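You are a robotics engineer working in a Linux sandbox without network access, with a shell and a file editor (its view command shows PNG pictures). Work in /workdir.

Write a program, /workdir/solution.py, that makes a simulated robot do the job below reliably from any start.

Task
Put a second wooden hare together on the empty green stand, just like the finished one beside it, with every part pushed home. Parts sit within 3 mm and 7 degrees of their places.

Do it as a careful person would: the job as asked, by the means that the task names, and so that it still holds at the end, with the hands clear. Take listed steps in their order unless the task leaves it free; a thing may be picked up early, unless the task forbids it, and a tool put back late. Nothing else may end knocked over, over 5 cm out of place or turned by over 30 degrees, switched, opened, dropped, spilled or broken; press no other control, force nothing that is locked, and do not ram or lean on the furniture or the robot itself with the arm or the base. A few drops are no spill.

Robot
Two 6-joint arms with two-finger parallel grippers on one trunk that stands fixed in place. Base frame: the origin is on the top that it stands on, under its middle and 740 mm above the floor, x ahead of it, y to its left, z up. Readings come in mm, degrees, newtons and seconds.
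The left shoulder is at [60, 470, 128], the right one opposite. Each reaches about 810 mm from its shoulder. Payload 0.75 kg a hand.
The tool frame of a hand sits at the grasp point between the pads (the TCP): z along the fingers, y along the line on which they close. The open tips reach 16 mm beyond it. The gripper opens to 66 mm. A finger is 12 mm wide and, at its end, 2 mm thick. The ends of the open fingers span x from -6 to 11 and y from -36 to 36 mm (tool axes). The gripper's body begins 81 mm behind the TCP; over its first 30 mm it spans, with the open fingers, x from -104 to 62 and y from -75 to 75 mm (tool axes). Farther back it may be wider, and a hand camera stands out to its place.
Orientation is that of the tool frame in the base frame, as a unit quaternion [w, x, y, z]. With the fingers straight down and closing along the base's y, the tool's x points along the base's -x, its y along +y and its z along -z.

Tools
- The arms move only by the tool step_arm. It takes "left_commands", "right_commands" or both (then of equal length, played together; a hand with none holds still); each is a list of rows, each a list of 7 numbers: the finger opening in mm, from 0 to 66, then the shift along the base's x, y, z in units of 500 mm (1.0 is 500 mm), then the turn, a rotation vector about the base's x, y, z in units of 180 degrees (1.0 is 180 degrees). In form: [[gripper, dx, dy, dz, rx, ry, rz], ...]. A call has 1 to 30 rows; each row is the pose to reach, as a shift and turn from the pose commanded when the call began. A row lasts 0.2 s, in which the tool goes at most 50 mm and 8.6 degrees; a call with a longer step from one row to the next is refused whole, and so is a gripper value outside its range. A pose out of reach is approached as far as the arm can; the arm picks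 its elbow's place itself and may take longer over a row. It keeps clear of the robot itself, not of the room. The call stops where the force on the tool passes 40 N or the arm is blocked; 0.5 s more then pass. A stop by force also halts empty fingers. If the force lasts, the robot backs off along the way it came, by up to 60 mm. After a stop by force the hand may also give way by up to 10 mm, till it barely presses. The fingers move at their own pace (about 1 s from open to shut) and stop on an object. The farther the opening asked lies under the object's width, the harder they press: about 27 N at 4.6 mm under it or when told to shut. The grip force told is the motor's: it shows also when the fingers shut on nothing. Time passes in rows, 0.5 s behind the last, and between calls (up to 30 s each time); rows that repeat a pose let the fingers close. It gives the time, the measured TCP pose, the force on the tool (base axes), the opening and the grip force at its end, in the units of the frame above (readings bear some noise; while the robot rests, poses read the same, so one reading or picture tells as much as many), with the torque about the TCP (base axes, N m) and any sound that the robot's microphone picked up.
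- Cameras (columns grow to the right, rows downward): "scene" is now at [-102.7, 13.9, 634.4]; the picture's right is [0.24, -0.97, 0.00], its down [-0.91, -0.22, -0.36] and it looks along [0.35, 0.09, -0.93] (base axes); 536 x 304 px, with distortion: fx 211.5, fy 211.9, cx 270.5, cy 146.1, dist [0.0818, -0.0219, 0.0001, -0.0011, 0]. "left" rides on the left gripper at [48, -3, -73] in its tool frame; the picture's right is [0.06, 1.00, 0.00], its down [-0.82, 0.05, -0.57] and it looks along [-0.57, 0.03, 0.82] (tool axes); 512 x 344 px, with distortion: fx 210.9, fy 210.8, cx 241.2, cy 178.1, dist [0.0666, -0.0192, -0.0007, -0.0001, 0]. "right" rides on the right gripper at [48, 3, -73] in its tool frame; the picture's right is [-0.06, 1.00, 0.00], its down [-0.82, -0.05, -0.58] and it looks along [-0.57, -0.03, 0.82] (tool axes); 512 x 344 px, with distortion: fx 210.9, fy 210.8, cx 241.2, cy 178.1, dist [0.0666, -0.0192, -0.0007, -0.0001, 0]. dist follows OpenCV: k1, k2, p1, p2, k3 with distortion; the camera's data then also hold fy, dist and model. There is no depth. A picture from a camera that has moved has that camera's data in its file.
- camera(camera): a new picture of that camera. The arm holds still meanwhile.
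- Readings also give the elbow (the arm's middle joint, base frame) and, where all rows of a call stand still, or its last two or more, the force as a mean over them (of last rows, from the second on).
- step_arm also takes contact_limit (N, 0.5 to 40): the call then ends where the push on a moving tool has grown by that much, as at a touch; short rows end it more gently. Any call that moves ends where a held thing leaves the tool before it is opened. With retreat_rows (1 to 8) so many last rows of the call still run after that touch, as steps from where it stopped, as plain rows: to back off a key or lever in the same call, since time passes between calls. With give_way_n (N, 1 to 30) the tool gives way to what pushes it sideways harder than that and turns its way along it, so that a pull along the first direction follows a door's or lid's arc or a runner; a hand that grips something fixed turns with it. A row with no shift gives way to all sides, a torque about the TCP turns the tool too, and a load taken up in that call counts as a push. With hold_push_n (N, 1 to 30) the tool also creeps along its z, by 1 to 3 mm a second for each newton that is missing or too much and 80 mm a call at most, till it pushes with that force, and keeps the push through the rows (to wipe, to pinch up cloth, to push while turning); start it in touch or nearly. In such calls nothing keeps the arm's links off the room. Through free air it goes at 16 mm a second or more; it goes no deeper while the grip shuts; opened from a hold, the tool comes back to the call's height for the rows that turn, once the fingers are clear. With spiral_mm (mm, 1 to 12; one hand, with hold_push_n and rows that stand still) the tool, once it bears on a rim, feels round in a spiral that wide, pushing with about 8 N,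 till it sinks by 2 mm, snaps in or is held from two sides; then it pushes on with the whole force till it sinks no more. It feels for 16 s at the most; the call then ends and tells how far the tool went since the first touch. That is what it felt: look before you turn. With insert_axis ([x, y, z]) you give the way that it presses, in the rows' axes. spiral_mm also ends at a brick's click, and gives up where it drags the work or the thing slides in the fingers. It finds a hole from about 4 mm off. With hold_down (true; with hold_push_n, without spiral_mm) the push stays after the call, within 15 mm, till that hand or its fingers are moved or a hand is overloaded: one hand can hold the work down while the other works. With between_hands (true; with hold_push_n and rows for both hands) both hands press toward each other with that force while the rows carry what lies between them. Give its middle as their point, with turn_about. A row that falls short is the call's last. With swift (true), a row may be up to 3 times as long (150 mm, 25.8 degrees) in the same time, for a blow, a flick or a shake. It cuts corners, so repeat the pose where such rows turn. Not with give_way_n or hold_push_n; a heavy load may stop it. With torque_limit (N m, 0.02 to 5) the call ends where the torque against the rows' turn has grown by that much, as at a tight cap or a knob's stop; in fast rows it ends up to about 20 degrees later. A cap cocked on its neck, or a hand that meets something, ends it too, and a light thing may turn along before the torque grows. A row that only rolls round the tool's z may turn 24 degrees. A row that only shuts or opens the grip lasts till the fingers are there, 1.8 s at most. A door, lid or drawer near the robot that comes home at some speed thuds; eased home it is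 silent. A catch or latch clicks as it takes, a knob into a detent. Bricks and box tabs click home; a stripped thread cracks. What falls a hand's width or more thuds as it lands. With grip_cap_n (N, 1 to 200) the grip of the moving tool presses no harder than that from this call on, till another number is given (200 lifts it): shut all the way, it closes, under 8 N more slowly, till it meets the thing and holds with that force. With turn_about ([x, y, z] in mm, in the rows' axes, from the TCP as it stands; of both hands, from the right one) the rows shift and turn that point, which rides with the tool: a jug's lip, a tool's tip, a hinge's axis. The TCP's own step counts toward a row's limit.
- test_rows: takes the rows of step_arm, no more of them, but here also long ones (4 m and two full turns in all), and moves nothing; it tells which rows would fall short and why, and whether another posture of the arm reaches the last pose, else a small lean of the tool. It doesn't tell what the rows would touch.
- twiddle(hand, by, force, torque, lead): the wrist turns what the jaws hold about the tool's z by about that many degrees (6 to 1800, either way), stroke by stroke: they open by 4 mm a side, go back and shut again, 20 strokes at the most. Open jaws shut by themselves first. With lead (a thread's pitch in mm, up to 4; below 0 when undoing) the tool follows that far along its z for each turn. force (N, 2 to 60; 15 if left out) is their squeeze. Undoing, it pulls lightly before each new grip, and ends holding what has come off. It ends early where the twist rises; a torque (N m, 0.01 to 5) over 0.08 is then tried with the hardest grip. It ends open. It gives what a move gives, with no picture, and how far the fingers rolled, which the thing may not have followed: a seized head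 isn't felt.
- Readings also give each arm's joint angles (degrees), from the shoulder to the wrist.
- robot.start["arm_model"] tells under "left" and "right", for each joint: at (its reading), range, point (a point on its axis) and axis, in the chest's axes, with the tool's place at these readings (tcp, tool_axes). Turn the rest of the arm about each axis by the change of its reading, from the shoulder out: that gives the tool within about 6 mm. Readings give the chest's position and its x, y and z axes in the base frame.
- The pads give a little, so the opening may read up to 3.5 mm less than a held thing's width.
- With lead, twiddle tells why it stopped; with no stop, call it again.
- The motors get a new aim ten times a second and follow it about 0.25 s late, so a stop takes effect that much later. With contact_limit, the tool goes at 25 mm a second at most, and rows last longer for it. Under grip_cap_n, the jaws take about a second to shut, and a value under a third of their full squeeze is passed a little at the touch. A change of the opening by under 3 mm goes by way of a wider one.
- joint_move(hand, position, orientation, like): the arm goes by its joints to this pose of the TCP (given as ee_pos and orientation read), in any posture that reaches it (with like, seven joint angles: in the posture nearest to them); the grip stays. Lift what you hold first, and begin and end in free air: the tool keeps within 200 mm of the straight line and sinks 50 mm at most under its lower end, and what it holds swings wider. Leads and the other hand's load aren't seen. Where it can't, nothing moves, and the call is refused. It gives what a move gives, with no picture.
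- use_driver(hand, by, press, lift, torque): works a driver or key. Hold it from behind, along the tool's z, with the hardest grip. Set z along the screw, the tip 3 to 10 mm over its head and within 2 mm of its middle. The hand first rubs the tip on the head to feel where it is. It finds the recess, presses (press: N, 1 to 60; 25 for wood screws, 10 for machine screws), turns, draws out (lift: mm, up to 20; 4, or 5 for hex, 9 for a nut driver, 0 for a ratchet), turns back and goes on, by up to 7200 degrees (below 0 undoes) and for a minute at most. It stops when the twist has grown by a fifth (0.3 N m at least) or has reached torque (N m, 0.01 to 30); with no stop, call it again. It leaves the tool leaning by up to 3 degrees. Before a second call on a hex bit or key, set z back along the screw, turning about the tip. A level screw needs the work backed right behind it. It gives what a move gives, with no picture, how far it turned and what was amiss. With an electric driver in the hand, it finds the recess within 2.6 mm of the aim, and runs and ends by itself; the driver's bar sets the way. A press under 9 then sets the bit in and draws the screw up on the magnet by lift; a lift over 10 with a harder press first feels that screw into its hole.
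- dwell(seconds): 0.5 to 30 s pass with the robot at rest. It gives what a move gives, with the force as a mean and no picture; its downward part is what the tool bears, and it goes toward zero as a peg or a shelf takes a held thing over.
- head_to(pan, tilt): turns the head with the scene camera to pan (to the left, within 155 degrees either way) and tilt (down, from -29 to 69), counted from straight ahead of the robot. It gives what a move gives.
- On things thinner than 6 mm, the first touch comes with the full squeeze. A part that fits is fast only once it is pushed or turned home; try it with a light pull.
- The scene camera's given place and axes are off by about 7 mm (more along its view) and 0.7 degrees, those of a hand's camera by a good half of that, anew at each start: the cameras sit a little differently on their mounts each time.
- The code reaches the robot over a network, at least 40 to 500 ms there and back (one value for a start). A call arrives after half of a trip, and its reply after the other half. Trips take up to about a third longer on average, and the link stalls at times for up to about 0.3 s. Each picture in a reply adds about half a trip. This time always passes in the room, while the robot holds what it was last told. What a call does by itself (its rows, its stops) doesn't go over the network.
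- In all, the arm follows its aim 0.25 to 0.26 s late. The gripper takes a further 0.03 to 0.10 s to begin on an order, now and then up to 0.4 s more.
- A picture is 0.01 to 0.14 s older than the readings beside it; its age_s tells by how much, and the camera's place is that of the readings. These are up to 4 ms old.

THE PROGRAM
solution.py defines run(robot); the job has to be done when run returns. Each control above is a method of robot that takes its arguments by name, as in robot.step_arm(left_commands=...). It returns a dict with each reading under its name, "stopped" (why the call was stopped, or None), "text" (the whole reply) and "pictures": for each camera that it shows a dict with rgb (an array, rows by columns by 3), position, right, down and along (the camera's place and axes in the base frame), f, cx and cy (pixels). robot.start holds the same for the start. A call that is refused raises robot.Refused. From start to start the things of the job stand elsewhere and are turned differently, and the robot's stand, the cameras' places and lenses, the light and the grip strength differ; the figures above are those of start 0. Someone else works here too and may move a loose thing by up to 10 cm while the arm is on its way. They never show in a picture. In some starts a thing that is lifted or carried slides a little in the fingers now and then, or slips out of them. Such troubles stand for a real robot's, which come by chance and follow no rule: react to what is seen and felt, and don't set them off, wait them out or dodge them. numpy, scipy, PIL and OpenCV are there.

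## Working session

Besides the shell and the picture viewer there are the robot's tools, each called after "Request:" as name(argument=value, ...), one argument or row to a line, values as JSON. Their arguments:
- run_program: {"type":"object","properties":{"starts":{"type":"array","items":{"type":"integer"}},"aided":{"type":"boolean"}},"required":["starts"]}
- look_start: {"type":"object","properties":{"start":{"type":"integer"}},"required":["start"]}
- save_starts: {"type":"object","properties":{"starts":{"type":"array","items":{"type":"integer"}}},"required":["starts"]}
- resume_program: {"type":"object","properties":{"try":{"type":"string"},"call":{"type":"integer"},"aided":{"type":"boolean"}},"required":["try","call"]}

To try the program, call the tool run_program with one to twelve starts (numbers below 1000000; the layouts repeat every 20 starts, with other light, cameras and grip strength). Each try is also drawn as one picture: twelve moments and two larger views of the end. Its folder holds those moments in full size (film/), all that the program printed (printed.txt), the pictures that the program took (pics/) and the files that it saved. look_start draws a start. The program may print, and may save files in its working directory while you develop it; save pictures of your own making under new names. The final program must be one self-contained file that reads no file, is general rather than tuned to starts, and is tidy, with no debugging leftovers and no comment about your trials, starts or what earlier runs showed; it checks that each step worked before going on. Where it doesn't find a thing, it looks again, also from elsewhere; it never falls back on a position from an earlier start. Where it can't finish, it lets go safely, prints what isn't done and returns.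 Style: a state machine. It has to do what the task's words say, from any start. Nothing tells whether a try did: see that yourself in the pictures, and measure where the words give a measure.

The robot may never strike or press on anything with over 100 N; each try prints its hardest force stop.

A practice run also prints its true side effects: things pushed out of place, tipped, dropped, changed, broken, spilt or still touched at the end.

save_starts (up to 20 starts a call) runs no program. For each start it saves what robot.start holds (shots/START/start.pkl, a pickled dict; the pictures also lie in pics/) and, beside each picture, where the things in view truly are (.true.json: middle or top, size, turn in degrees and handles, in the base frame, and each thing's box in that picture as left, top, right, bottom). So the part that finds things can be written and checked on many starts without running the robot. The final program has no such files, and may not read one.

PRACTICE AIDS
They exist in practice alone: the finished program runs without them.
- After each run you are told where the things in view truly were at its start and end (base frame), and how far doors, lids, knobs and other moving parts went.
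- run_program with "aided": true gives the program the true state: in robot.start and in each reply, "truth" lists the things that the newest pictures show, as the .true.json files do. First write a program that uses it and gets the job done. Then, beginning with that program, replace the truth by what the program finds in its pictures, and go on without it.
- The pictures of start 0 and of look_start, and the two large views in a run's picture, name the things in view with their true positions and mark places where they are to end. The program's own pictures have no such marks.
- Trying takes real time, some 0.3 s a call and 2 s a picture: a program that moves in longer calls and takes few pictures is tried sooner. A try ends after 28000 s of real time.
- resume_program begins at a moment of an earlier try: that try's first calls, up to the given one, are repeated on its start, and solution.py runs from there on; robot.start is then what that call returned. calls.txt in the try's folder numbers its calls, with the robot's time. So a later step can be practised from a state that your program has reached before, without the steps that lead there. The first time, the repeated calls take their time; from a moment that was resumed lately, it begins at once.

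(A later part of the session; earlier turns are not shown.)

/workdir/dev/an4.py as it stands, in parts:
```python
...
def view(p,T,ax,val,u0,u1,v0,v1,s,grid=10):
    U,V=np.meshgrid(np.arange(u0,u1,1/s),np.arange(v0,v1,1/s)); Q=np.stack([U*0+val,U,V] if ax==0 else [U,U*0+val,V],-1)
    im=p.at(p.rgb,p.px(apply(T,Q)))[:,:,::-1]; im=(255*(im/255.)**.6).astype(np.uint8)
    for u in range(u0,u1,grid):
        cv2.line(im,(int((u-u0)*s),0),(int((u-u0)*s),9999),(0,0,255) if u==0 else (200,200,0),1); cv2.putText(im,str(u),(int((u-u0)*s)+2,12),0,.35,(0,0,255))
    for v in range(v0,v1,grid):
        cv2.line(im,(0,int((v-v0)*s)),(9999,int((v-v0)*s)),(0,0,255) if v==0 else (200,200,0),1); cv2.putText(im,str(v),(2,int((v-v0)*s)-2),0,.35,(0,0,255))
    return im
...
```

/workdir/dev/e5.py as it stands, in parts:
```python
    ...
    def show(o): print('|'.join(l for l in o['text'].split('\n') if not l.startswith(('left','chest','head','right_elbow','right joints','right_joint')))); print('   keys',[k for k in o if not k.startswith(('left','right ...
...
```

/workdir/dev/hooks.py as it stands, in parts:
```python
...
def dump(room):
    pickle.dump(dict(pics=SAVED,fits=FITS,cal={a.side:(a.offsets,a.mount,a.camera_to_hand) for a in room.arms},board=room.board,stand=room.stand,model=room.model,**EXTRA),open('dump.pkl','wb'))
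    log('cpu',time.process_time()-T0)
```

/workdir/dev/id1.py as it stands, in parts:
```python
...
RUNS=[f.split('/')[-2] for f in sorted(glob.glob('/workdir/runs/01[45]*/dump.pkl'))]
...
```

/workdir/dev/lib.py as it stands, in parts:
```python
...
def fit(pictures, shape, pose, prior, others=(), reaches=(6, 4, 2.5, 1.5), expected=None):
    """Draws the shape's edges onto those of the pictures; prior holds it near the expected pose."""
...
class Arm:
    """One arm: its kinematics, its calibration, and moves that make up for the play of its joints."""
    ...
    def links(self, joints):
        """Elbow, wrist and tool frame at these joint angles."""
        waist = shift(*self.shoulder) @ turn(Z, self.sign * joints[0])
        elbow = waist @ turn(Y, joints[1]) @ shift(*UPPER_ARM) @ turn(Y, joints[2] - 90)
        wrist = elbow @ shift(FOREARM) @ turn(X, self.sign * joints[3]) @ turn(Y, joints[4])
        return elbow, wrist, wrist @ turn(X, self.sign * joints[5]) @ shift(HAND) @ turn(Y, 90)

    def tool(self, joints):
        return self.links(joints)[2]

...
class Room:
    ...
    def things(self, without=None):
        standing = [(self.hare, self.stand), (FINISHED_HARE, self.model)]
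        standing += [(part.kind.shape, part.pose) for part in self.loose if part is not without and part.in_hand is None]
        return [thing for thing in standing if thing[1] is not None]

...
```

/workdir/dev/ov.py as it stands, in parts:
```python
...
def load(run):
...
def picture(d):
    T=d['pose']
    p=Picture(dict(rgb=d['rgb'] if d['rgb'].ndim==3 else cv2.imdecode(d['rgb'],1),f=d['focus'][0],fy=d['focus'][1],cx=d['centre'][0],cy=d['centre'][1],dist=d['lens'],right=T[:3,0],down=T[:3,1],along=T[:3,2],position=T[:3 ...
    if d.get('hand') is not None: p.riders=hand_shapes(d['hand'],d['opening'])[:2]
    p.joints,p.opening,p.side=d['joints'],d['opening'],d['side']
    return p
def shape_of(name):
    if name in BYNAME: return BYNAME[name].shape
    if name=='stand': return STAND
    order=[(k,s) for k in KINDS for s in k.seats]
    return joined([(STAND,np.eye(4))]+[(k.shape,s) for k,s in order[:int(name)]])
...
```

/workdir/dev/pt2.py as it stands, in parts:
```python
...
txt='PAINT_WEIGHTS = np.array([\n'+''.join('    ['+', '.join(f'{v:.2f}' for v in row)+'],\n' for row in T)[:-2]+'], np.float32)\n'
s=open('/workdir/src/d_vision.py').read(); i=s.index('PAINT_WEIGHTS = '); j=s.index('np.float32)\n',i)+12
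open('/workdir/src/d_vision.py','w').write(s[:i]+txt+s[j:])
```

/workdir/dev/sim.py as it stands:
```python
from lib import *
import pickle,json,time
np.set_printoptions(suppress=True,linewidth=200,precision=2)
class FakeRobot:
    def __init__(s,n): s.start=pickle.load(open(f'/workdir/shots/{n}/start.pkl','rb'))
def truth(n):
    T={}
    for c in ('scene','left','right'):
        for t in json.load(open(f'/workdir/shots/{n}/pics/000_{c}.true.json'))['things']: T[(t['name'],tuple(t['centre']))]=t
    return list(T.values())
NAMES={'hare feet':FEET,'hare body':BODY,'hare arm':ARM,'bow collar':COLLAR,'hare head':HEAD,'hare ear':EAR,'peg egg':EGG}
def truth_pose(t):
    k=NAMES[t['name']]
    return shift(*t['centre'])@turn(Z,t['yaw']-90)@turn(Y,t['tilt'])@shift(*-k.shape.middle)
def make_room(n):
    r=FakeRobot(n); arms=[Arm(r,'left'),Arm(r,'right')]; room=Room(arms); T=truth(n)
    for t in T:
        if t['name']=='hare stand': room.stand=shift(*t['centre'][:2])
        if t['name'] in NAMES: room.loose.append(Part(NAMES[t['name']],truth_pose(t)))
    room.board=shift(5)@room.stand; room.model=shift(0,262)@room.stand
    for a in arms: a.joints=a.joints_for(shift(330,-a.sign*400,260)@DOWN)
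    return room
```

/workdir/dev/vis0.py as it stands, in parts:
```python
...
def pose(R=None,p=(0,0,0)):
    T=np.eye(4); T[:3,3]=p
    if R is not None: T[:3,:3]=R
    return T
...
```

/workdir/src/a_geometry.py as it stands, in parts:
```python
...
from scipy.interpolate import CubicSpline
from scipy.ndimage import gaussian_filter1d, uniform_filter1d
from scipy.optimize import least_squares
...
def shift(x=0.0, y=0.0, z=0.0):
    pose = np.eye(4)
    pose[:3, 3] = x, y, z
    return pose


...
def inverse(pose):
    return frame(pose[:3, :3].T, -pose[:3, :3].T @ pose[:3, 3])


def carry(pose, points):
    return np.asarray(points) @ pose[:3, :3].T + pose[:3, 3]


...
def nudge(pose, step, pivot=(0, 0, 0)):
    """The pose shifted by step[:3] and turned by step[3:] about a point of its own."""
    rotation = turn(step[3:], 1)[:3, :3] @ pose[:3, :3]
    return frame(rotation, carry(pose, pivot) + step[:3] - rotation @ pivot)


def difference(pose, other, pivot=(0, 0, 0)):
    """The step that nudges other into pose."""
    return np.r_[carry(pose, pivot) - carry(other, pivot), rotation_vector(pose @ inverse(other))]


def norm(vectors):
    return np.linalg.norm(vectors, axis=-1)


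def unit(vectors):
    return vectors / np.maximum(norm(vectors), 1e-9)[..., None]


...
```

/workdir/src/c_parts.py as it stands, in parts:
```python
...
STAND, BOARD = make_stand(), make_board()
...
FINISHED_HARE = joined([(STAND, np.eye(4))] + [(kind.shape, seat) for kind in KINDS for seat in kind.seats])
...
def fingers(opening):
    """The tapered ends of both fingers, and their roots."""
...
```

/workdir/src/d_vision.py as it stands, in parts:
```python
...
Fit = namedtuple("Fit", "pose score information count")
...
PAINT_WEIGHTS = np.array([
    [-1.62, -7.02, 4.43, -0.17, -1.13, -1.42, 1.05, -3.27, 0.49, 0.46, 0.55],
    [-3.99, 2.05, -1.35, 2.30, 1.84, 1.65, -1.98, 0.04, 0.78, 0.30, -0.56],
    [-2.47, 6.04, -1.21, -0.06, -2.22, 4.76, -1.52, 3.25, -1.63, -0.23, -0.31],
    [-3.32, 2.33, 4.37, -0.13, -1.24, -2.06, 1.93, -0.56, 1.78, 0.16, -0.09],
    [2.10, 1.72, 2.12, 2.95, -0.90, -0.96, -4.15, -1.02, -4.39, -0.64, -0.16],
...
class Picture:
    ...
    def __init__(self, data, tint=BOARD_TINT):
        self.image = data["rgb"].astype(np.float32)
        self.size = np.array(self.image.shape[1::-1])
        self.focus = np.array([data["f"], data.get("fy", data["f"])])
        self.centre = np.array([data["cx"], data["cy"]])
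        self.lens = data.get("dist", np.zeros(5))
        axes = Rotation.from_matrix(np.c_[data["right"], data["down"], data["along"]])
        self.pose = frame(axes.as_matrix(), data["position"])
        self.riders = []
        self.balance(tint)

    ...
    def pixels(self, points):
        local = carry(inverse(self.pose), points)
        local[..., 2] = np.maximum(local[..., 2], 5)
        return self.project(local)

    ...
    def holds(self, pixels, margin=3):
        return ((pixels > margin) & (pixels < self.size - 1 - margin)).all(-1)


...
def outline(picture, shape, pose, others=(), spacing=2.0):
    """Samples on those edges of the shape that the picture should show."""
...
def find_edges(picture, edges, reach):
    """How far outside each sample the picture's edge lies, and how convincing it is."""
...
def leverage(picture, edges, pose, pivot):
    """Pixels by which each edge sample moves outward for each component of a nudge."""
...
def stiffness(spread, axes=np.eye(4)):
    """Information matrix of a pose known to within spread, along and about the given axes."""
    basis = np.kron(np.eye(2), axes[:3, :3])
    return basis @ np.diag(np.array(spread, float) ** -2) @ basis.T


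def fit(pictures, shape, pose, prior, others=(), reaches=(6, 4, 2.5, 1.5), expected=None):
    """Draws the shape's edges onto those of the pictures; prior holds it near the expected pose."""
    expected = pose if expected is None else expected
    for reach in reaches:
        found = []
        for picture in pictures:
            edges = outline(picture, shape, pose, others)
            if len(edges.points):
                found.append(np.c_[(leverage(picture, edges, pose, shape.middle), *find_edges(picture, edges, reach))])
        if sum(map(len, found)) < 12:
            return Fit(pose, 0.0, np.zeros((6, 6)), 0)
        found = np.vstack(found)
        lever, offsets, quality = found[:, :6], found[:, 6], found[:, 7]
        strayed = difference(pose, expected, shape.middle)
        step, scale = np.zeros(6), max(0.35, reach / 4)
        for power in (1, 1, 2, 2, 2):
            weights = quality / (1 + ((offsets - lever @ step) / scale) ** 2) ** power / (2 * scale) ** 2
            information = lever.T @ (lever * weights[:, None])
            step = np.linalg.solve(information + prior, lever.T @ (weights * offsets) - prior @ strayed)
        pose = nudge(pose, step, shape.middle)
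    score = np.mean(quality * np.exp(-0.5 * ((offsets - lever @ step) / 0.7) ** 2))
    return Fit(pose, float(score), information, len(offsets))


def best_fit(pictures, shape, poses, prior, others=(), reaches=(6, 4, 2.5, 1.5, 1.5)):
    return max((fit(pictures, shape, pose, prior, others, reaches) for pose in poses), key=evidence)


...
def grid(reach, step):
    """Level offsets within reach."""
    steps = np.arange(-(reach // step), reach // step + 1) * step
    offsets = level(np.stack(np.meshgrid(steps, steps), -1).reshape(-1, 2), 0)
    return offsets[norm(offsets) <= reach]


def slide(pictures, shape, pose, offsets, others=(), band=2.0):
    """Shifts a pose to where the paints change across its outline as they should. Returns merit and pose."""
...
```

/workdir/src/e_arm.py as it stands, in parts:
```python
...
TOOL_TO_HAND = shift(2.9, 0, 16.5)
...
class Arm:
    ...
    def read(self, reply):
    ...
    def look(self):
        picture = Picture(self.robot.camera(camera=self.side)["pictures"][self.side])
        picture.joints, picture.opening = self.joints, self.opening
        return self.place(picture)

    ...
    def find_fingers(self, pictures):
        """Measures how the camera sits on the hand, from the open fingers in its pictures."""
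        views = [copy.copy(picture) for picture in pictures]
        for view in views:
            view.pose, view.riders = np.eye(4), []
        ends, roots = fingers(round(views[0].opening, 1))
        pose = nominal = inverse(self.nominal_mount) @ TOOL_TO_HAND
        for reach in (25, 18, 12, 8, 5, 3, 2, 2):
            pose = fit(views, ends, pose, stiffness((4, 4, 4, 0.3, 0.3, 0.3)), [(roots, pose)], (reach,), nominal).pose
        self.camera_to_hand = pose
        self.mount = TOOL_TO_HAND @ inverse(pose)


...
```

View /workdir/v/a.png

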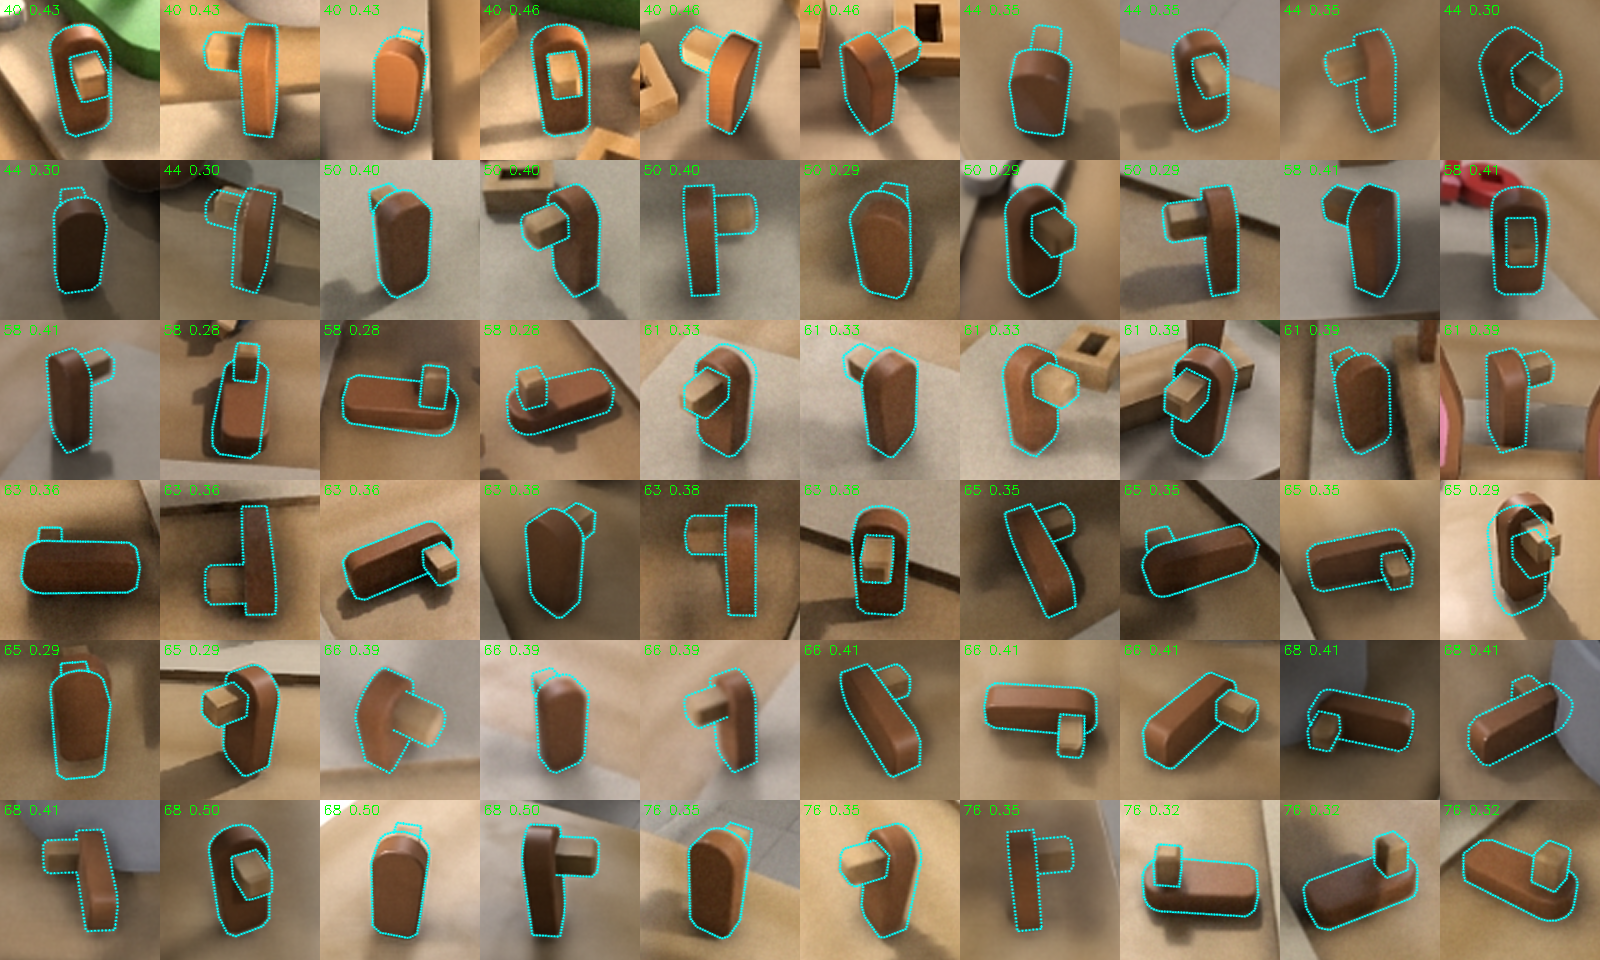

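```bash
cd /workdir/dev; cat > ba1.py <<'E'
from ov import *
from id1 import RUNS
from sim import FakeRobot
from multiprocessing import Pool
R=pickle.load(open('id1.pkl','rb'))
def job(run):
    D=load(run); things=[(STAND,D['stand']),(FINISHED_HARE,D['model'])]+[(shape_of(r['name']),r['pose']) for r in R if r['run']==run and r['score']>.1]; S=[]
    for i,d in enumerate(D['pics']):
        if d['joints'] is None or i<3: continue
        p=picture(d)
        for k,(s,T) in enumerate(things):
            m=carry(T,s.middle); dist=norm(m-p.pose[:3,3])
            if not p.holds(p.pixels(m[None]),25)[0] or dist>(380 if k<2 else 230) or carry(inverse(p.pose),m)[2]<50: continue
            T0=slide([p],s,T,grid(8,1.5),things)[1]
            f=fit([p],s,T0,stiffness((4,4,4,2,2,2)),things[:k]+things[k+1:],(4,2.5,1.5,1.5))
            if f.score>.33 and f.count>50: S.append(dict(i=i,k=k,side=d['side'],joints=d['joints'],seen=inverse(p.pose)@f.pose,info=f.information,mid=s.middle,pose=p.pose,survey=i in D['survey']))
    return dict(run=run,S=S,things=[T for _,T in things],cal=D['cal'])
if __name__=='__main__':
    with Pool(2) as P: pickle.dump(P.map(job,RUNS),open('ba1.pkl','wb'))
E
cat > ba2.py <<'E'
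from ov import *
from sim import FakeRobot
B=pickle.load(open('ba1.pkl','rb'))
def solve(b,mode,use=lambda s:True):
    r=FakeRobot(0); A={s:Arm(r,s) for s in ('left','right')}; S=b['S']; n=len(b['things'])
    for s in S: s['W']=np.linalg.cholesky(np.linalg.inv(2*np.linalg.inv(s['info']+stiffness([50]*6))+np.diag([.3,.3,.3,.15,.15,.15])**2)).T
    m=12+{'base':0,'sag':3}[mode]
    def cam(s,x):
        a=A[s['side']]; v=x[:m] if s['side']=='left' else x[m:2*m]; q=s['joints']+b['cal'][s['side']][0]+v[:6]
        if mode=='sag':
            e,w,t=a.links(q); rr=lambda P:(P[:3,3]-a.shoulder)[:2]@unit((w[:3,3]-a.shoulder)[:2])/400
            q=q+np.array([0,v[12]*(rr(w)-1),v[13]*(rr(w)-rr(e)-.7),0,v[14]*(rr(t)-rr(w))*2,0])
        return a.tool(q)@nudge(b['cal'][s['side']][1],v[6:12])
    sp=np.r_[np.tile(([1,1,1,2.5,1.5,2,1.5,1.5,1.5,.4,.4,.4]+[1,1,1])[:m],2),[9,9,.1,.05,.05,3]*2,[9,9,5,5,5,9]*(n-2)]
    def errs(x,S):
        P=[nudge(T,x[2*m+6*k:2*m+6*k+6]) for k,T in enumerate(b['things'])]; C={s['i']:s for s in S}; C={i:cam(s,x) for i,s in C.items()}
        return [difference(C[s['i']]@s['seen'],P[s['k']],s['mid']) for s in S]
    def lateral(E):
        out=[]
        for s,e in zip(S,E):
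            d=unit(carry(s['pose']@s['seen'],s['mid'])-s['pose'][:3,3]); out.append(norm(e[:3]-d*(e[:3]@d)))
        return np.array(out)
    U=[s for s in S if use(s)]; x=np.zeros(len(sp)); before=lateral(errs(x,S))
    f=lambda x:np.concatenate([*(s['W']@e for s,e in zip(U,errs(x,U))),x/sp])
    J=np.array([(f(x+.01*e)-f(x))/.01 for e in np.eye(len(x))]).T
    for it in range(4):
        r=f(x); w=(1+r*r/2)**-.5; x=x-np.linalg.lstsq(J*w[:,None],r*w,rcond=None)[0]
    return before,lateral(errs(x,S)),x[:2*m]
def job(b):
    a,c,x=solve(b,'base'); _,d,x2=solve(b,'sag'); P=lambda v:np.percentile(v,[50,90,100])
    return f"{b['run']} n{len(a)} before {P(a)} base {P(c)} sag {P(d)} dq {x[:6]} {x[12:18]} sag {x2[12:15]} {x2[27:30]}"
from multiprocessing import Pool
if __name__=='__main__':
    with Pool(2) as P: print('\n'.join(P.map(job,B)))
E
export OMP_NUM_THREADS=1; time python ba1.py; time python ba2.py
```

```text
014_start40 n92 before [0.69 1.8  5.61] base [0.41 1.11 5.34] sag [0.41 1.06 5.36] dq [ 0.11  0.    0.01  0.08 -0.02 -0.15] [0.04 0.14 0.01 0.13 0.09 0.23] sag [-0.1  -0.48 -0.01] [ 0.02 -0.82 -0.01]
014_start44 n79 before [0.52 1.62 3.32] base [0.42 1.19 2.51] sag [0.41 1.12 2.59] dq [-0.07  0.01  0.06  0.01  0.01 -0.13] [ 0.    0.06 -0.08  0.02 -0.06 -0.02] sag [-0.1  -0.45 -0.23] [-0.13 -0.42 -0.17]
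014_start50 n81 before [0.61 2.77 4.15] base [0.49 1.36 3.04] sag [0.51 1.3  2.73] dq [-0.05  0.13 -0.05  0.03  0.1   0.02] [ 0.01  0.37 -0.21  0.05  0.05  0.03] sag [-0.04  0.    0.07] [ 0.05 -0.91 -0.24]
014_start58 n82 before [0.84 2.09 4.88] base [0.61 1.7  2.95] sag [0.58 1.37 2.65] dq [-0.21  0.08  0.07  0.15 -0.19  0.14] [-0.01  0.21  0.05 -0.13 -0.13 -0.04] sag [-0.26 -0.82  0.35] [-0.09  0.09  0.08]
015_start61 n83 before [0.78 2.06 2.99] base [0.37 1.14 1.61] sag [0.35 1.07 1.62] dq [-0.13 -0.03  0.28  0.06 -0.32 -0.01] [-0.08  0.38 -0.38  0.02  0.25  0.06] sag [-0.15  0.39 -0.01] [0.16 0.3  0.51]
015_start63 n77 before [0.68 1.78 3.39] base [0.43 1.34 3.24] sag [0.43 1.36 3.46] dq [ 0.14  0.05 -0.02  0.05  0.16  0.14] [ 0.18  0.24  0.    0.04 -0.05  0.45] sag [ 0.06  0.35 -0.13] [-0.03 -0.39 -0.19]
015_start65 n77 before [0.94 2.97 5.68] base [0.51 1.57 3.72] sag [0.49 1.38 3.59] dq [ 0.16 -0.27  0.83 -0.03 -0.51  0.33] [ 0.17  0.18  0.14  0.08 -0.31  0.06] sag [ 0.05 -1.69  0.21] [-0.   -0.91 -0.2 ]
015_start66 n82 before [0.77 2.07 2.97] base [0.44 1.11 2.51] sag [0.42 1.16 2.34] dq [ 0.08 -0.16  0.43  0.14 -0.13  0.17] [ 0.29  0.34 -0.17 -0.03  0.06  0.22] sag [-0.19 -0.65  0.28] [-0.1   0.23 -0.02]
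015_start68 n80 before [0.41 1.38 2.58] base [0.31 0.6  1.57] sag [0.29 0.6  1.66] dq [ 0.09 -0.09  0.17 -0.   -0.08  0.02] [ 0.13 -0.01  0.04 -0.04 -0.02 -0.03] sag [ 0.01 -0.66 -0.04] [ 0.03 -0.2   0.05]
015_start76 n73 before [0.58 1.25 1.68] base [0.43 1.11 1.87] sag [0.41 1.05 1.76] dq [ 0.11  0.1   0.02 -0.09 -0.15  0.05] [-0.01  0.12  0.    0.01  0.11  0.16] sag [-0.17 -0.54  0.05] [-0.36 -0.14 -0.26]
real	0m29.392s
user	0m47.463s
sys	0m1.274s

real	1m0.300s
user	1m38.541s
sys	0m0.882s
```

```bash
cd /workdir
python - <<'E'
p='/workdir/src/d_vision.py'; s=open(p).read()
i=s.index('def fit('); j=s.index('def best_fit')
s=s[:i]+'''def doubt(picture, reference):
    """Information matrix of a picture's pose against that of another: nearby postures agree best."""
    same_arm = picture.arm is not None and picture.arm is reference.arm
    spread = min(1.8, 0.05 + 0.015 * np.abs(picture.joints - reference.joints).sum()) if same_arm else 1.8
    return stiffness(spread * np.array([1, 1, 1, 0.2, 0.2, 0.2]))


def fit_together(pictures, guesses, others=(), reaches=(6, 4, 2.5, 1.5)):
    """Draws the edges of some shapes onto those of the pictures.

    A guess is a shape, a pose and a prior that holds it near that pose. The last picture is taken to be
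    where it says; the others may be a little off.
    """
    shapes, expected, priors = zip(*guesses)
    count, pivot = len(shapes), carry(expected[0], shapes[0].middle)
    prior = block_diag(*priors, *(doubt(picture, pictures[-1]) for picture in pictures[:-1]))
    state, poses = np.zeros((count + len(pictures), 6)), list(expected)
    for reach in reaches:
        rows = []
        for slot, picture in enumerate(pictures, count):
            error = nudge(np.eye(4), state[slot], pivot)
            placed = [(shape, error @ pose) for shape, pose in zip(shapes, poses)]
            for index, (shape, pose) in enumerate(placed):
                edges = outline(picture, shape, pose, [*placed, *others])
                lever = np.zeros((len(edges.points), *state.shape))
                if len(lever):
                    lever[:, index] = leverage(picture, edges, pose, shape.middle)
                    lever[:, slot] = leverage(picture, edges, pose, carry(inverse(pose), pivot))
                    rows.append(np.c_[lever[:, :-1].reshape(len(lever), -1), *find_edges(picture, edges, reach),
                                      np.full(len(lever), index)])
        if sum(map(len, rows)) < 12:
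            return [Fit(pose, 0.0, np.zeros((6, 6)), 0) for pose in expected]
        rows = np.vstack(rows)
        lever, (offsets, quality, owner) = rows[:, :-3], rows[:, -3:].T
        step, scale = np.zeros(len(prior)), max(0.35, reach / 4)
        for power in (1, 1, 2, 2, 2):
            weights = quality / (1 + ((offsets - lever @ step) / scale) ** 2) ** power / (2 * scale) ** 2
            information = lever.T @ (lever * weights[:, None])
            step = np.linalg.solve(information + prior, lever.T @ (weights * offsets) - prior @ state[:-1].ravel())
        state[:-1] += step.reshape(-1, 6)
        poses = [nudge(pose, change, shape.middle) for pose, change, shape in zip(expected, state, shapes)]
    merit = quality * np.exp(-0.5 * ((offsets - lever @ step) / 0.7) ** 2)
    counts = np.bincount(owner.astype(int), minlength=count)
    return [Fit(poses[k], merit[owner == k].sum() / max(counts[k], 1), information[6 * k:, 6 * k:][:6, :6], counts[k])
            for k in range(count)]


def fit(pictures, shape, pose, prior, others=(), reaches=(6, 4, 2.5, 1.5)):
    return fit_together(pictures, [(shape, pose, prior)], others, reaches)[0]


'''+s[j:]
s=s.replace("        self.riders = []\n","        self.arm, self.riders = None, []\n")
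open(p,'w').write(s)
p='/workdir/src/a_geometry.py'; s=open(p).read()
s=s.replace("from scipy.ndimage","from scipy.linalg import block_diag\nfrom scipy.ndimage")
open(p,'w').write(s)
p='/workdir/src/e_arm.py'; s=open(p).read()
s=s.replace("        picture.joints, picture.opening = self.joints, self.opening","        picture.arm, picture.joints, picture.opening = self, self.joints, self.opening")
i=s.index("        views = [copy.copy"); j=s.index("        self.camera_to_hand = pose")
s=s[:i]+'''        view = copy.copy(pictures[0])
        view.pose, view.riders = np.eye(4), []
        view.image = np.mean([picture.image for picture in pictures], 0)
        view.paints = np.mean([picture.paints for picture in pictures], 0)
        ends, roots = fingers(round(view.opening, 1))
        pose = inverse(self.nominal_mount) @ TOOL_TO_HAND
        pose = fit([view], ends, pose, stiffness((4, 4, 4, 0.3, 0.3, 0.3)), [(roots, pose)], (25, 18, 12, 8, 5, 3, 2, 2)).pose
'''+s[j:]
open(p,'w').write(s)
s=open('/workdir/dev/ov.py').read()
s=s.replace("    return p\n","    p.arm=sys.intern(d['side']) if d['joints'] is not None else None\n    return p\n",1)
open('/workdir/dev/ov.py','w').write(s)
E
cd dev; python build.py; cat > t4.py <<'E'
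from ov import *
from sim import FakeRobot
from id1 import RUNS
for run in RUNS:
    D=load(run)
    for k,side in enumerate(('left','right')):
        a=Arm(FakeRobot(0),side); P=[picture(D['pics'][i]) for i in D['survey'] if D['pics'][i]['side']==side]
        out=[]
        for S in (P,P[:4],P[4:],P[:1],P[5:6]):
            a.find_fingers(S); out.append(difference(a.camera_to_hand,D['cal'][side][2])[:3])
        print(run,side,*out)
E
python t4.py
```

```text
014_start40 left [ 0.61  0.63 -1.91] [ 0.1   0.1  -0.22] [ 0.63  0.61 -1.87] [-0.18  1.95 -3.16] [ 0.64  5.94 -7.23]
014_start40 right [ 0.24  2.61 -2.78] [2.68 2.56 4.44] [ 0.08  0.04 -0.22] [2.34 2.84 3.54] [ 0.13 -0.01 -0.15]
014_start44 left [-0.02  0.1  -0.13] [-0.02  0.1  -0.13] [-0.02  0.08 -0.1 ] [-0.02  0.15 -0.13] [0.02 0.04 0.02]
014_start44 right [ 0.05  0.04 -0.21] [ 0.01  0.04 -0.2 ] [ 0.1   0.   -0.13] [ 0.03  0.01 -0.12] [ 0.14  0.02 -0.17]
014_start50 left [ 0.03 -0.03 -0.09] [ 0.02 -0.   -0.14] [ 0.04 -0.08  0.  ] [ 0.06 -0.   -0.18] [ 0.12 -0.14  0.12]
014_start50 right [-0.05 -0.05  0.01] [-0.1  -0.04 -0.06] [ 0.01 -0.09  0.1 ] [-0.11 -0.05 -0.05] [ 0.03 -0.07  0.03]
014_start58 left [ 0.05  0.05 -0.02] [ 0.08  0.04 -0.02] [0.06 0.02 0.02] [ 0.06  0.09 -0.08] [ 0.1   0.02 -0.02]
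014_start58 right [ 0.01  0.04 -0.05] [-0.02  0.04 -0.05] [0.07 0.   0.05] [-0.02  0.02  0.01] [0.09 0.02 0.01]
015_start61 left [-0.04 -0.09  0.29] [-0.06 -0.12  0.41] [-0.02 -0.07  0.22] [-2.99 -0.3   6.61] [ 0.52  0.44 -1.58]
015_start61 right [ 0.04 -0.01 -0.06] [ 0.03 -0.   -0.09] [ 0.06 -0.04 -0.03] [ 0.01 -0.02 -0.03] [ 0.09 -0.05  0.  ]
015_start63 left [ 0.01 -0.07 -0.09] [ 0.01 -0.06 -0.1 ] [ 0.01 -0.09 -0.06] [ 0.03 -0.09 -0.09] [ 0.09 -0.11 -0.1 ]
015_start63 right [ 0.01  0.   -0.06] [-0.05  0.   -0.15] [ 0.05  0.05 -0.06] [-0.03 -0.02 -0.12] [ 0.34  0.54 -0.6 ]
015_start65 left [-4.87 -3.03 13.34] [-5.1  -2.28 13.27] [-4.31 -3.52 14.69] [-5.06 -3.14 13.92] [-4.17 -3.44 14.25]
015_start65 right [-0.02  0.04 -0.02] [-0.05  0.04 -0.05] [0.02 0.01 0.07] [-0.04  0.05 -0.04] [0.05 0.01 0.09]
015_start66 left [0.01 0.01 0.02] [0.02 0.   0.01] [ 0.01 -0.    0.05] [ 0.02  0.02 -0.02] [-0.02  0.01 -0.02]
015_start66 right [ 0.01  0.12 -0.15] [-0.02  0.14 -0.2 ] [ 0.06  0.06 -0.03] [-0.1   0.06 -0.06] [ 0.07  0.05 -0.  ]
015_start68 left [ 0.02  0.19 -0.18] [ 0.62  0.84 -2.11] [ 0.02  0.2  -0.19] [-0.02  0.19 -0.12] [-0.14  5.57 -5.41]
015_start68 right [-0.02 -0.06  0.17] [-0.05 -0.04  0.13] [ 0.02 -0.1   0.29] [-0.05 -0.11  0.3 ] [ 0.02 -0.12  0.33]
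015_start76 left [ 0.05  0.06 -0.02] [ 0.06  0.05 -0.  ] [ 0.05  0.05 -0.01] [ 0.07  0.07 -0.01] [ 0.77  0.68 -2.15]
015_start76 right [ 0.06  0.09 -0.19] [ 0.04  0.1  -0.19] [ 0.1   0.03 -0.07] [ 0.01  0.04 -0.04] [ 0.14  0.03 -0.14]
```

```bash
cd /workdir; ls -la . src dev; wc -l src/*.py
```

```text
.:
total 104
drwxr-xr-x  9 agent agent  4096 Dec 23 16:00 .
drwxr-xr-x 22 root  root   4096 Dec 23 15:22 ..
drwxr-xr-x  2 agent agent  4096 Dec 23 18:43 dev
drwxr-xr-x  2 agent agent  4096 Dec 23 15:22 pics
drwxr-xr-x 40 agent agent  4096 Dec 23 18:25 runs
drwxr-xr-x 22 agent agent  4096 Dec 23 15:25 shots
-rw-r--r--  1 agent agent 57511 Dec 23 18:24 solution.py
drwxr-xr-x  2 agent agent  4096 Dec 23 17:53 src
drwxr-xr-x  3 agent agent  4096 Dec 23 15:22 start0
drwxr-xr-x  2 agent agent  4096 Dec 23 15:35 v

dev:
total 12436
drwxr-xr-x 2 agent agent     4096 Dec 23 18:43 .
drwxr-xr-x 9 agent agent     4096 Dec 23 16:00 ..
-rw-r--r-- 1 agent agent      652 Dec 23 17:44 an10.py
-rw-r--r-- 1 agent agent     1197 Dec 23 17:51 an11.py
-rw-r--r-- 1 agent agent   359767 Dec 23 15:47 an3.pkl
-rw-r--r-- 1 agent agent     1665 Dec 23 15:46 an3.py
-rw-r--r-- 1 agent agent     1734 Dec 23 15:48 an3b.py
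-rw-r--r-- 1 agent agent     1706 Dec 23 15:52 an4.py
-rw-r--r-- 1 agent agent      989 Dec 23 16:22 an5.py
-rw-r--r-- 1 agent agent   224797 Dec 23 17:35 an6.pkl
-rw-r--r-- 1 agent agent     1488 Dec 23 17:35 an6.py
-rw-r--r-- 1 agent agent      563 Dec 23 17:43 an7.py
-rw-r--r-- 1 agent agent      766 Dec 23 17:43 an8.py
-rw-r--r-- 1 agent agent      775 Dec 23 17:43 an9.py
-rw-r--r-- 1 agent agent   569545 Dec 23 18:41 ba1.pkl
-rw-r--r-- 1 agent agent     1149 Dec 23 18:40 ba1.py
-rw-r--r-- 1 agent agent     2064 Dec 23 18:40 ba2.py
-rw-r--r-- 1 agent agent     4073 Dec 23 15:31 base.py
-rw-r--r-- 1 agent agent      356 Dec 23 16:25 build.py
-rw-r--r-- 1 agent agent      879 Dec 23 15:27 e1.py
-rw-r--r-- 1 agent agent     1416 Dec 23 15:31 e2.py
-rw-r--r-- 1 agent agent     1726 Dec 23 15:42 e3.py
-rw-r--r-- 1 agent agent     1232 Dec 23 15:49 e4.py
-rw-r--r-- 1 agent agent     1969 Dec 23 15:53 e5.py
-rw-r--r-- 1 agent agent     2204 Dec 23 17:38 e6.py
-rw-r--r-- 1 agent agent     2017 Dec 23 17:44 e7.py
-rw-r--r-- 1 agent agent     3206 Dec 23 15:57 fit_finger.py
-rw-r--r-- 1 agent agent     2626 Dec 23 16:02 fit_hare.py
-rw-r--r-- 1 agent agent     1617 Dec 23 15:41 fit_parts.py
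-rw-r--r-- 1 agent agent      910 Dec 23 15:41 fit_stand.py
-rw-r--r-- 1 agent agent     1831 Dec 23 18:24 hooks.py
-rw-r--r-- 1 agent agent    21312 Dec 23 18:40 id1.pkl
-rw-r--r-- 1 agent agent     2338 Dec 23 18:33 id1.py
-rw-r--r-- 1 agent agent    57701 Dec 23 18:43 lib.py
-rw-r--r-- 1 agent agent     3793 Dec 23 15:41 models0.py
-rw-r--r-- 1 agent agent      833 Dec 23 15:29 mont.py
-rw-r--r-- 1 agent agent     3035 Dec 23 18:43 ov.py
-rw-r--r-- 1 agent agent 11278048 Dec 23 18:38 paint.npy
-rw-r--r-- 1 agent agent     2124 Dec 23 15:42 par0.pkl
-rw-r--r-- 1 agent agent     2483 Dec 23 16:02 par1.pkl
-rw-r--r-- 1 agent agent     1029 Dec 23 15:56 plot.py
-rw-r--r-- 1 agent agent     2680 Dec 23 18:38 pt1.py
-rw-r--r-- 1 agent agent     1846 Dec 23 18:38 pt2.py
-rw-r--r-- 1 agent agent      433 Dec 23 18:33 show.py
-rw-r--r-- 1 agent agent     1119 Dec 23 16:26 sim.py
-rw-r--r-- 1 agent agent      245 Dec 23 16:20 t1.py
-rw-r--r-- 1 agent agent     1058 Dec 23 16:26 t2.py
-rw-r--r-- 1 agent agent      479 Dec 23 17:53 t3.py
-rw-r--r-- 1 agent agent      440 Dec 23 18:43 t4.py
-rw-r--r-- 1 agent agent     8751 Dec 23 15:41 trk.py
-rw-r--r-- 1 agent agent     1909 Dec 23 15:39 vis0.py
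-rw-r--r-- 1 agent agent    11139 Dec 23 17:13 x1.py
-rw-r--r-- 1 agent agent     1289 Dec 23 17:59 x2.py

src:
total 76
drwxr-xr-x 2 agent agent  4096 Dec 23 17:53 .
drwxr-xr-x 9 agent agent  4096 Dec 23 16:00 ..
-rw-r--r-- 1 agent agent  2198 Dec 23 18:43 a_geometry.py
-rw-r--r-- 1 agent agent  5356 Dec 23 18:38 b_shapes.py
-rw-r--r-- 1 agent agent  8116 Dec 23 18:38 c_parts.py
-rw-r--r-- 1 agent agent 15347 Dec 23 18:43 d_vision.py
-rw-r--r-- 1 agent agent 11441 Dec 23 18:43 e_arm.py
-rw-r--r-- 1 agent agent 10058 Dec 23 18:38 f_room.py
-rw-r--r-- 1 agent agent  5177 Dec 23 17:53 g_finder.py
   83 src/a_geometry.py
  125 src/b_shapes.py
  155 src/c_parts.py
  294 src/d_vision.py
  228 src/e_arm.py
  204 src/f_room.py
   92 src/g_finder.py
 1181 total
```

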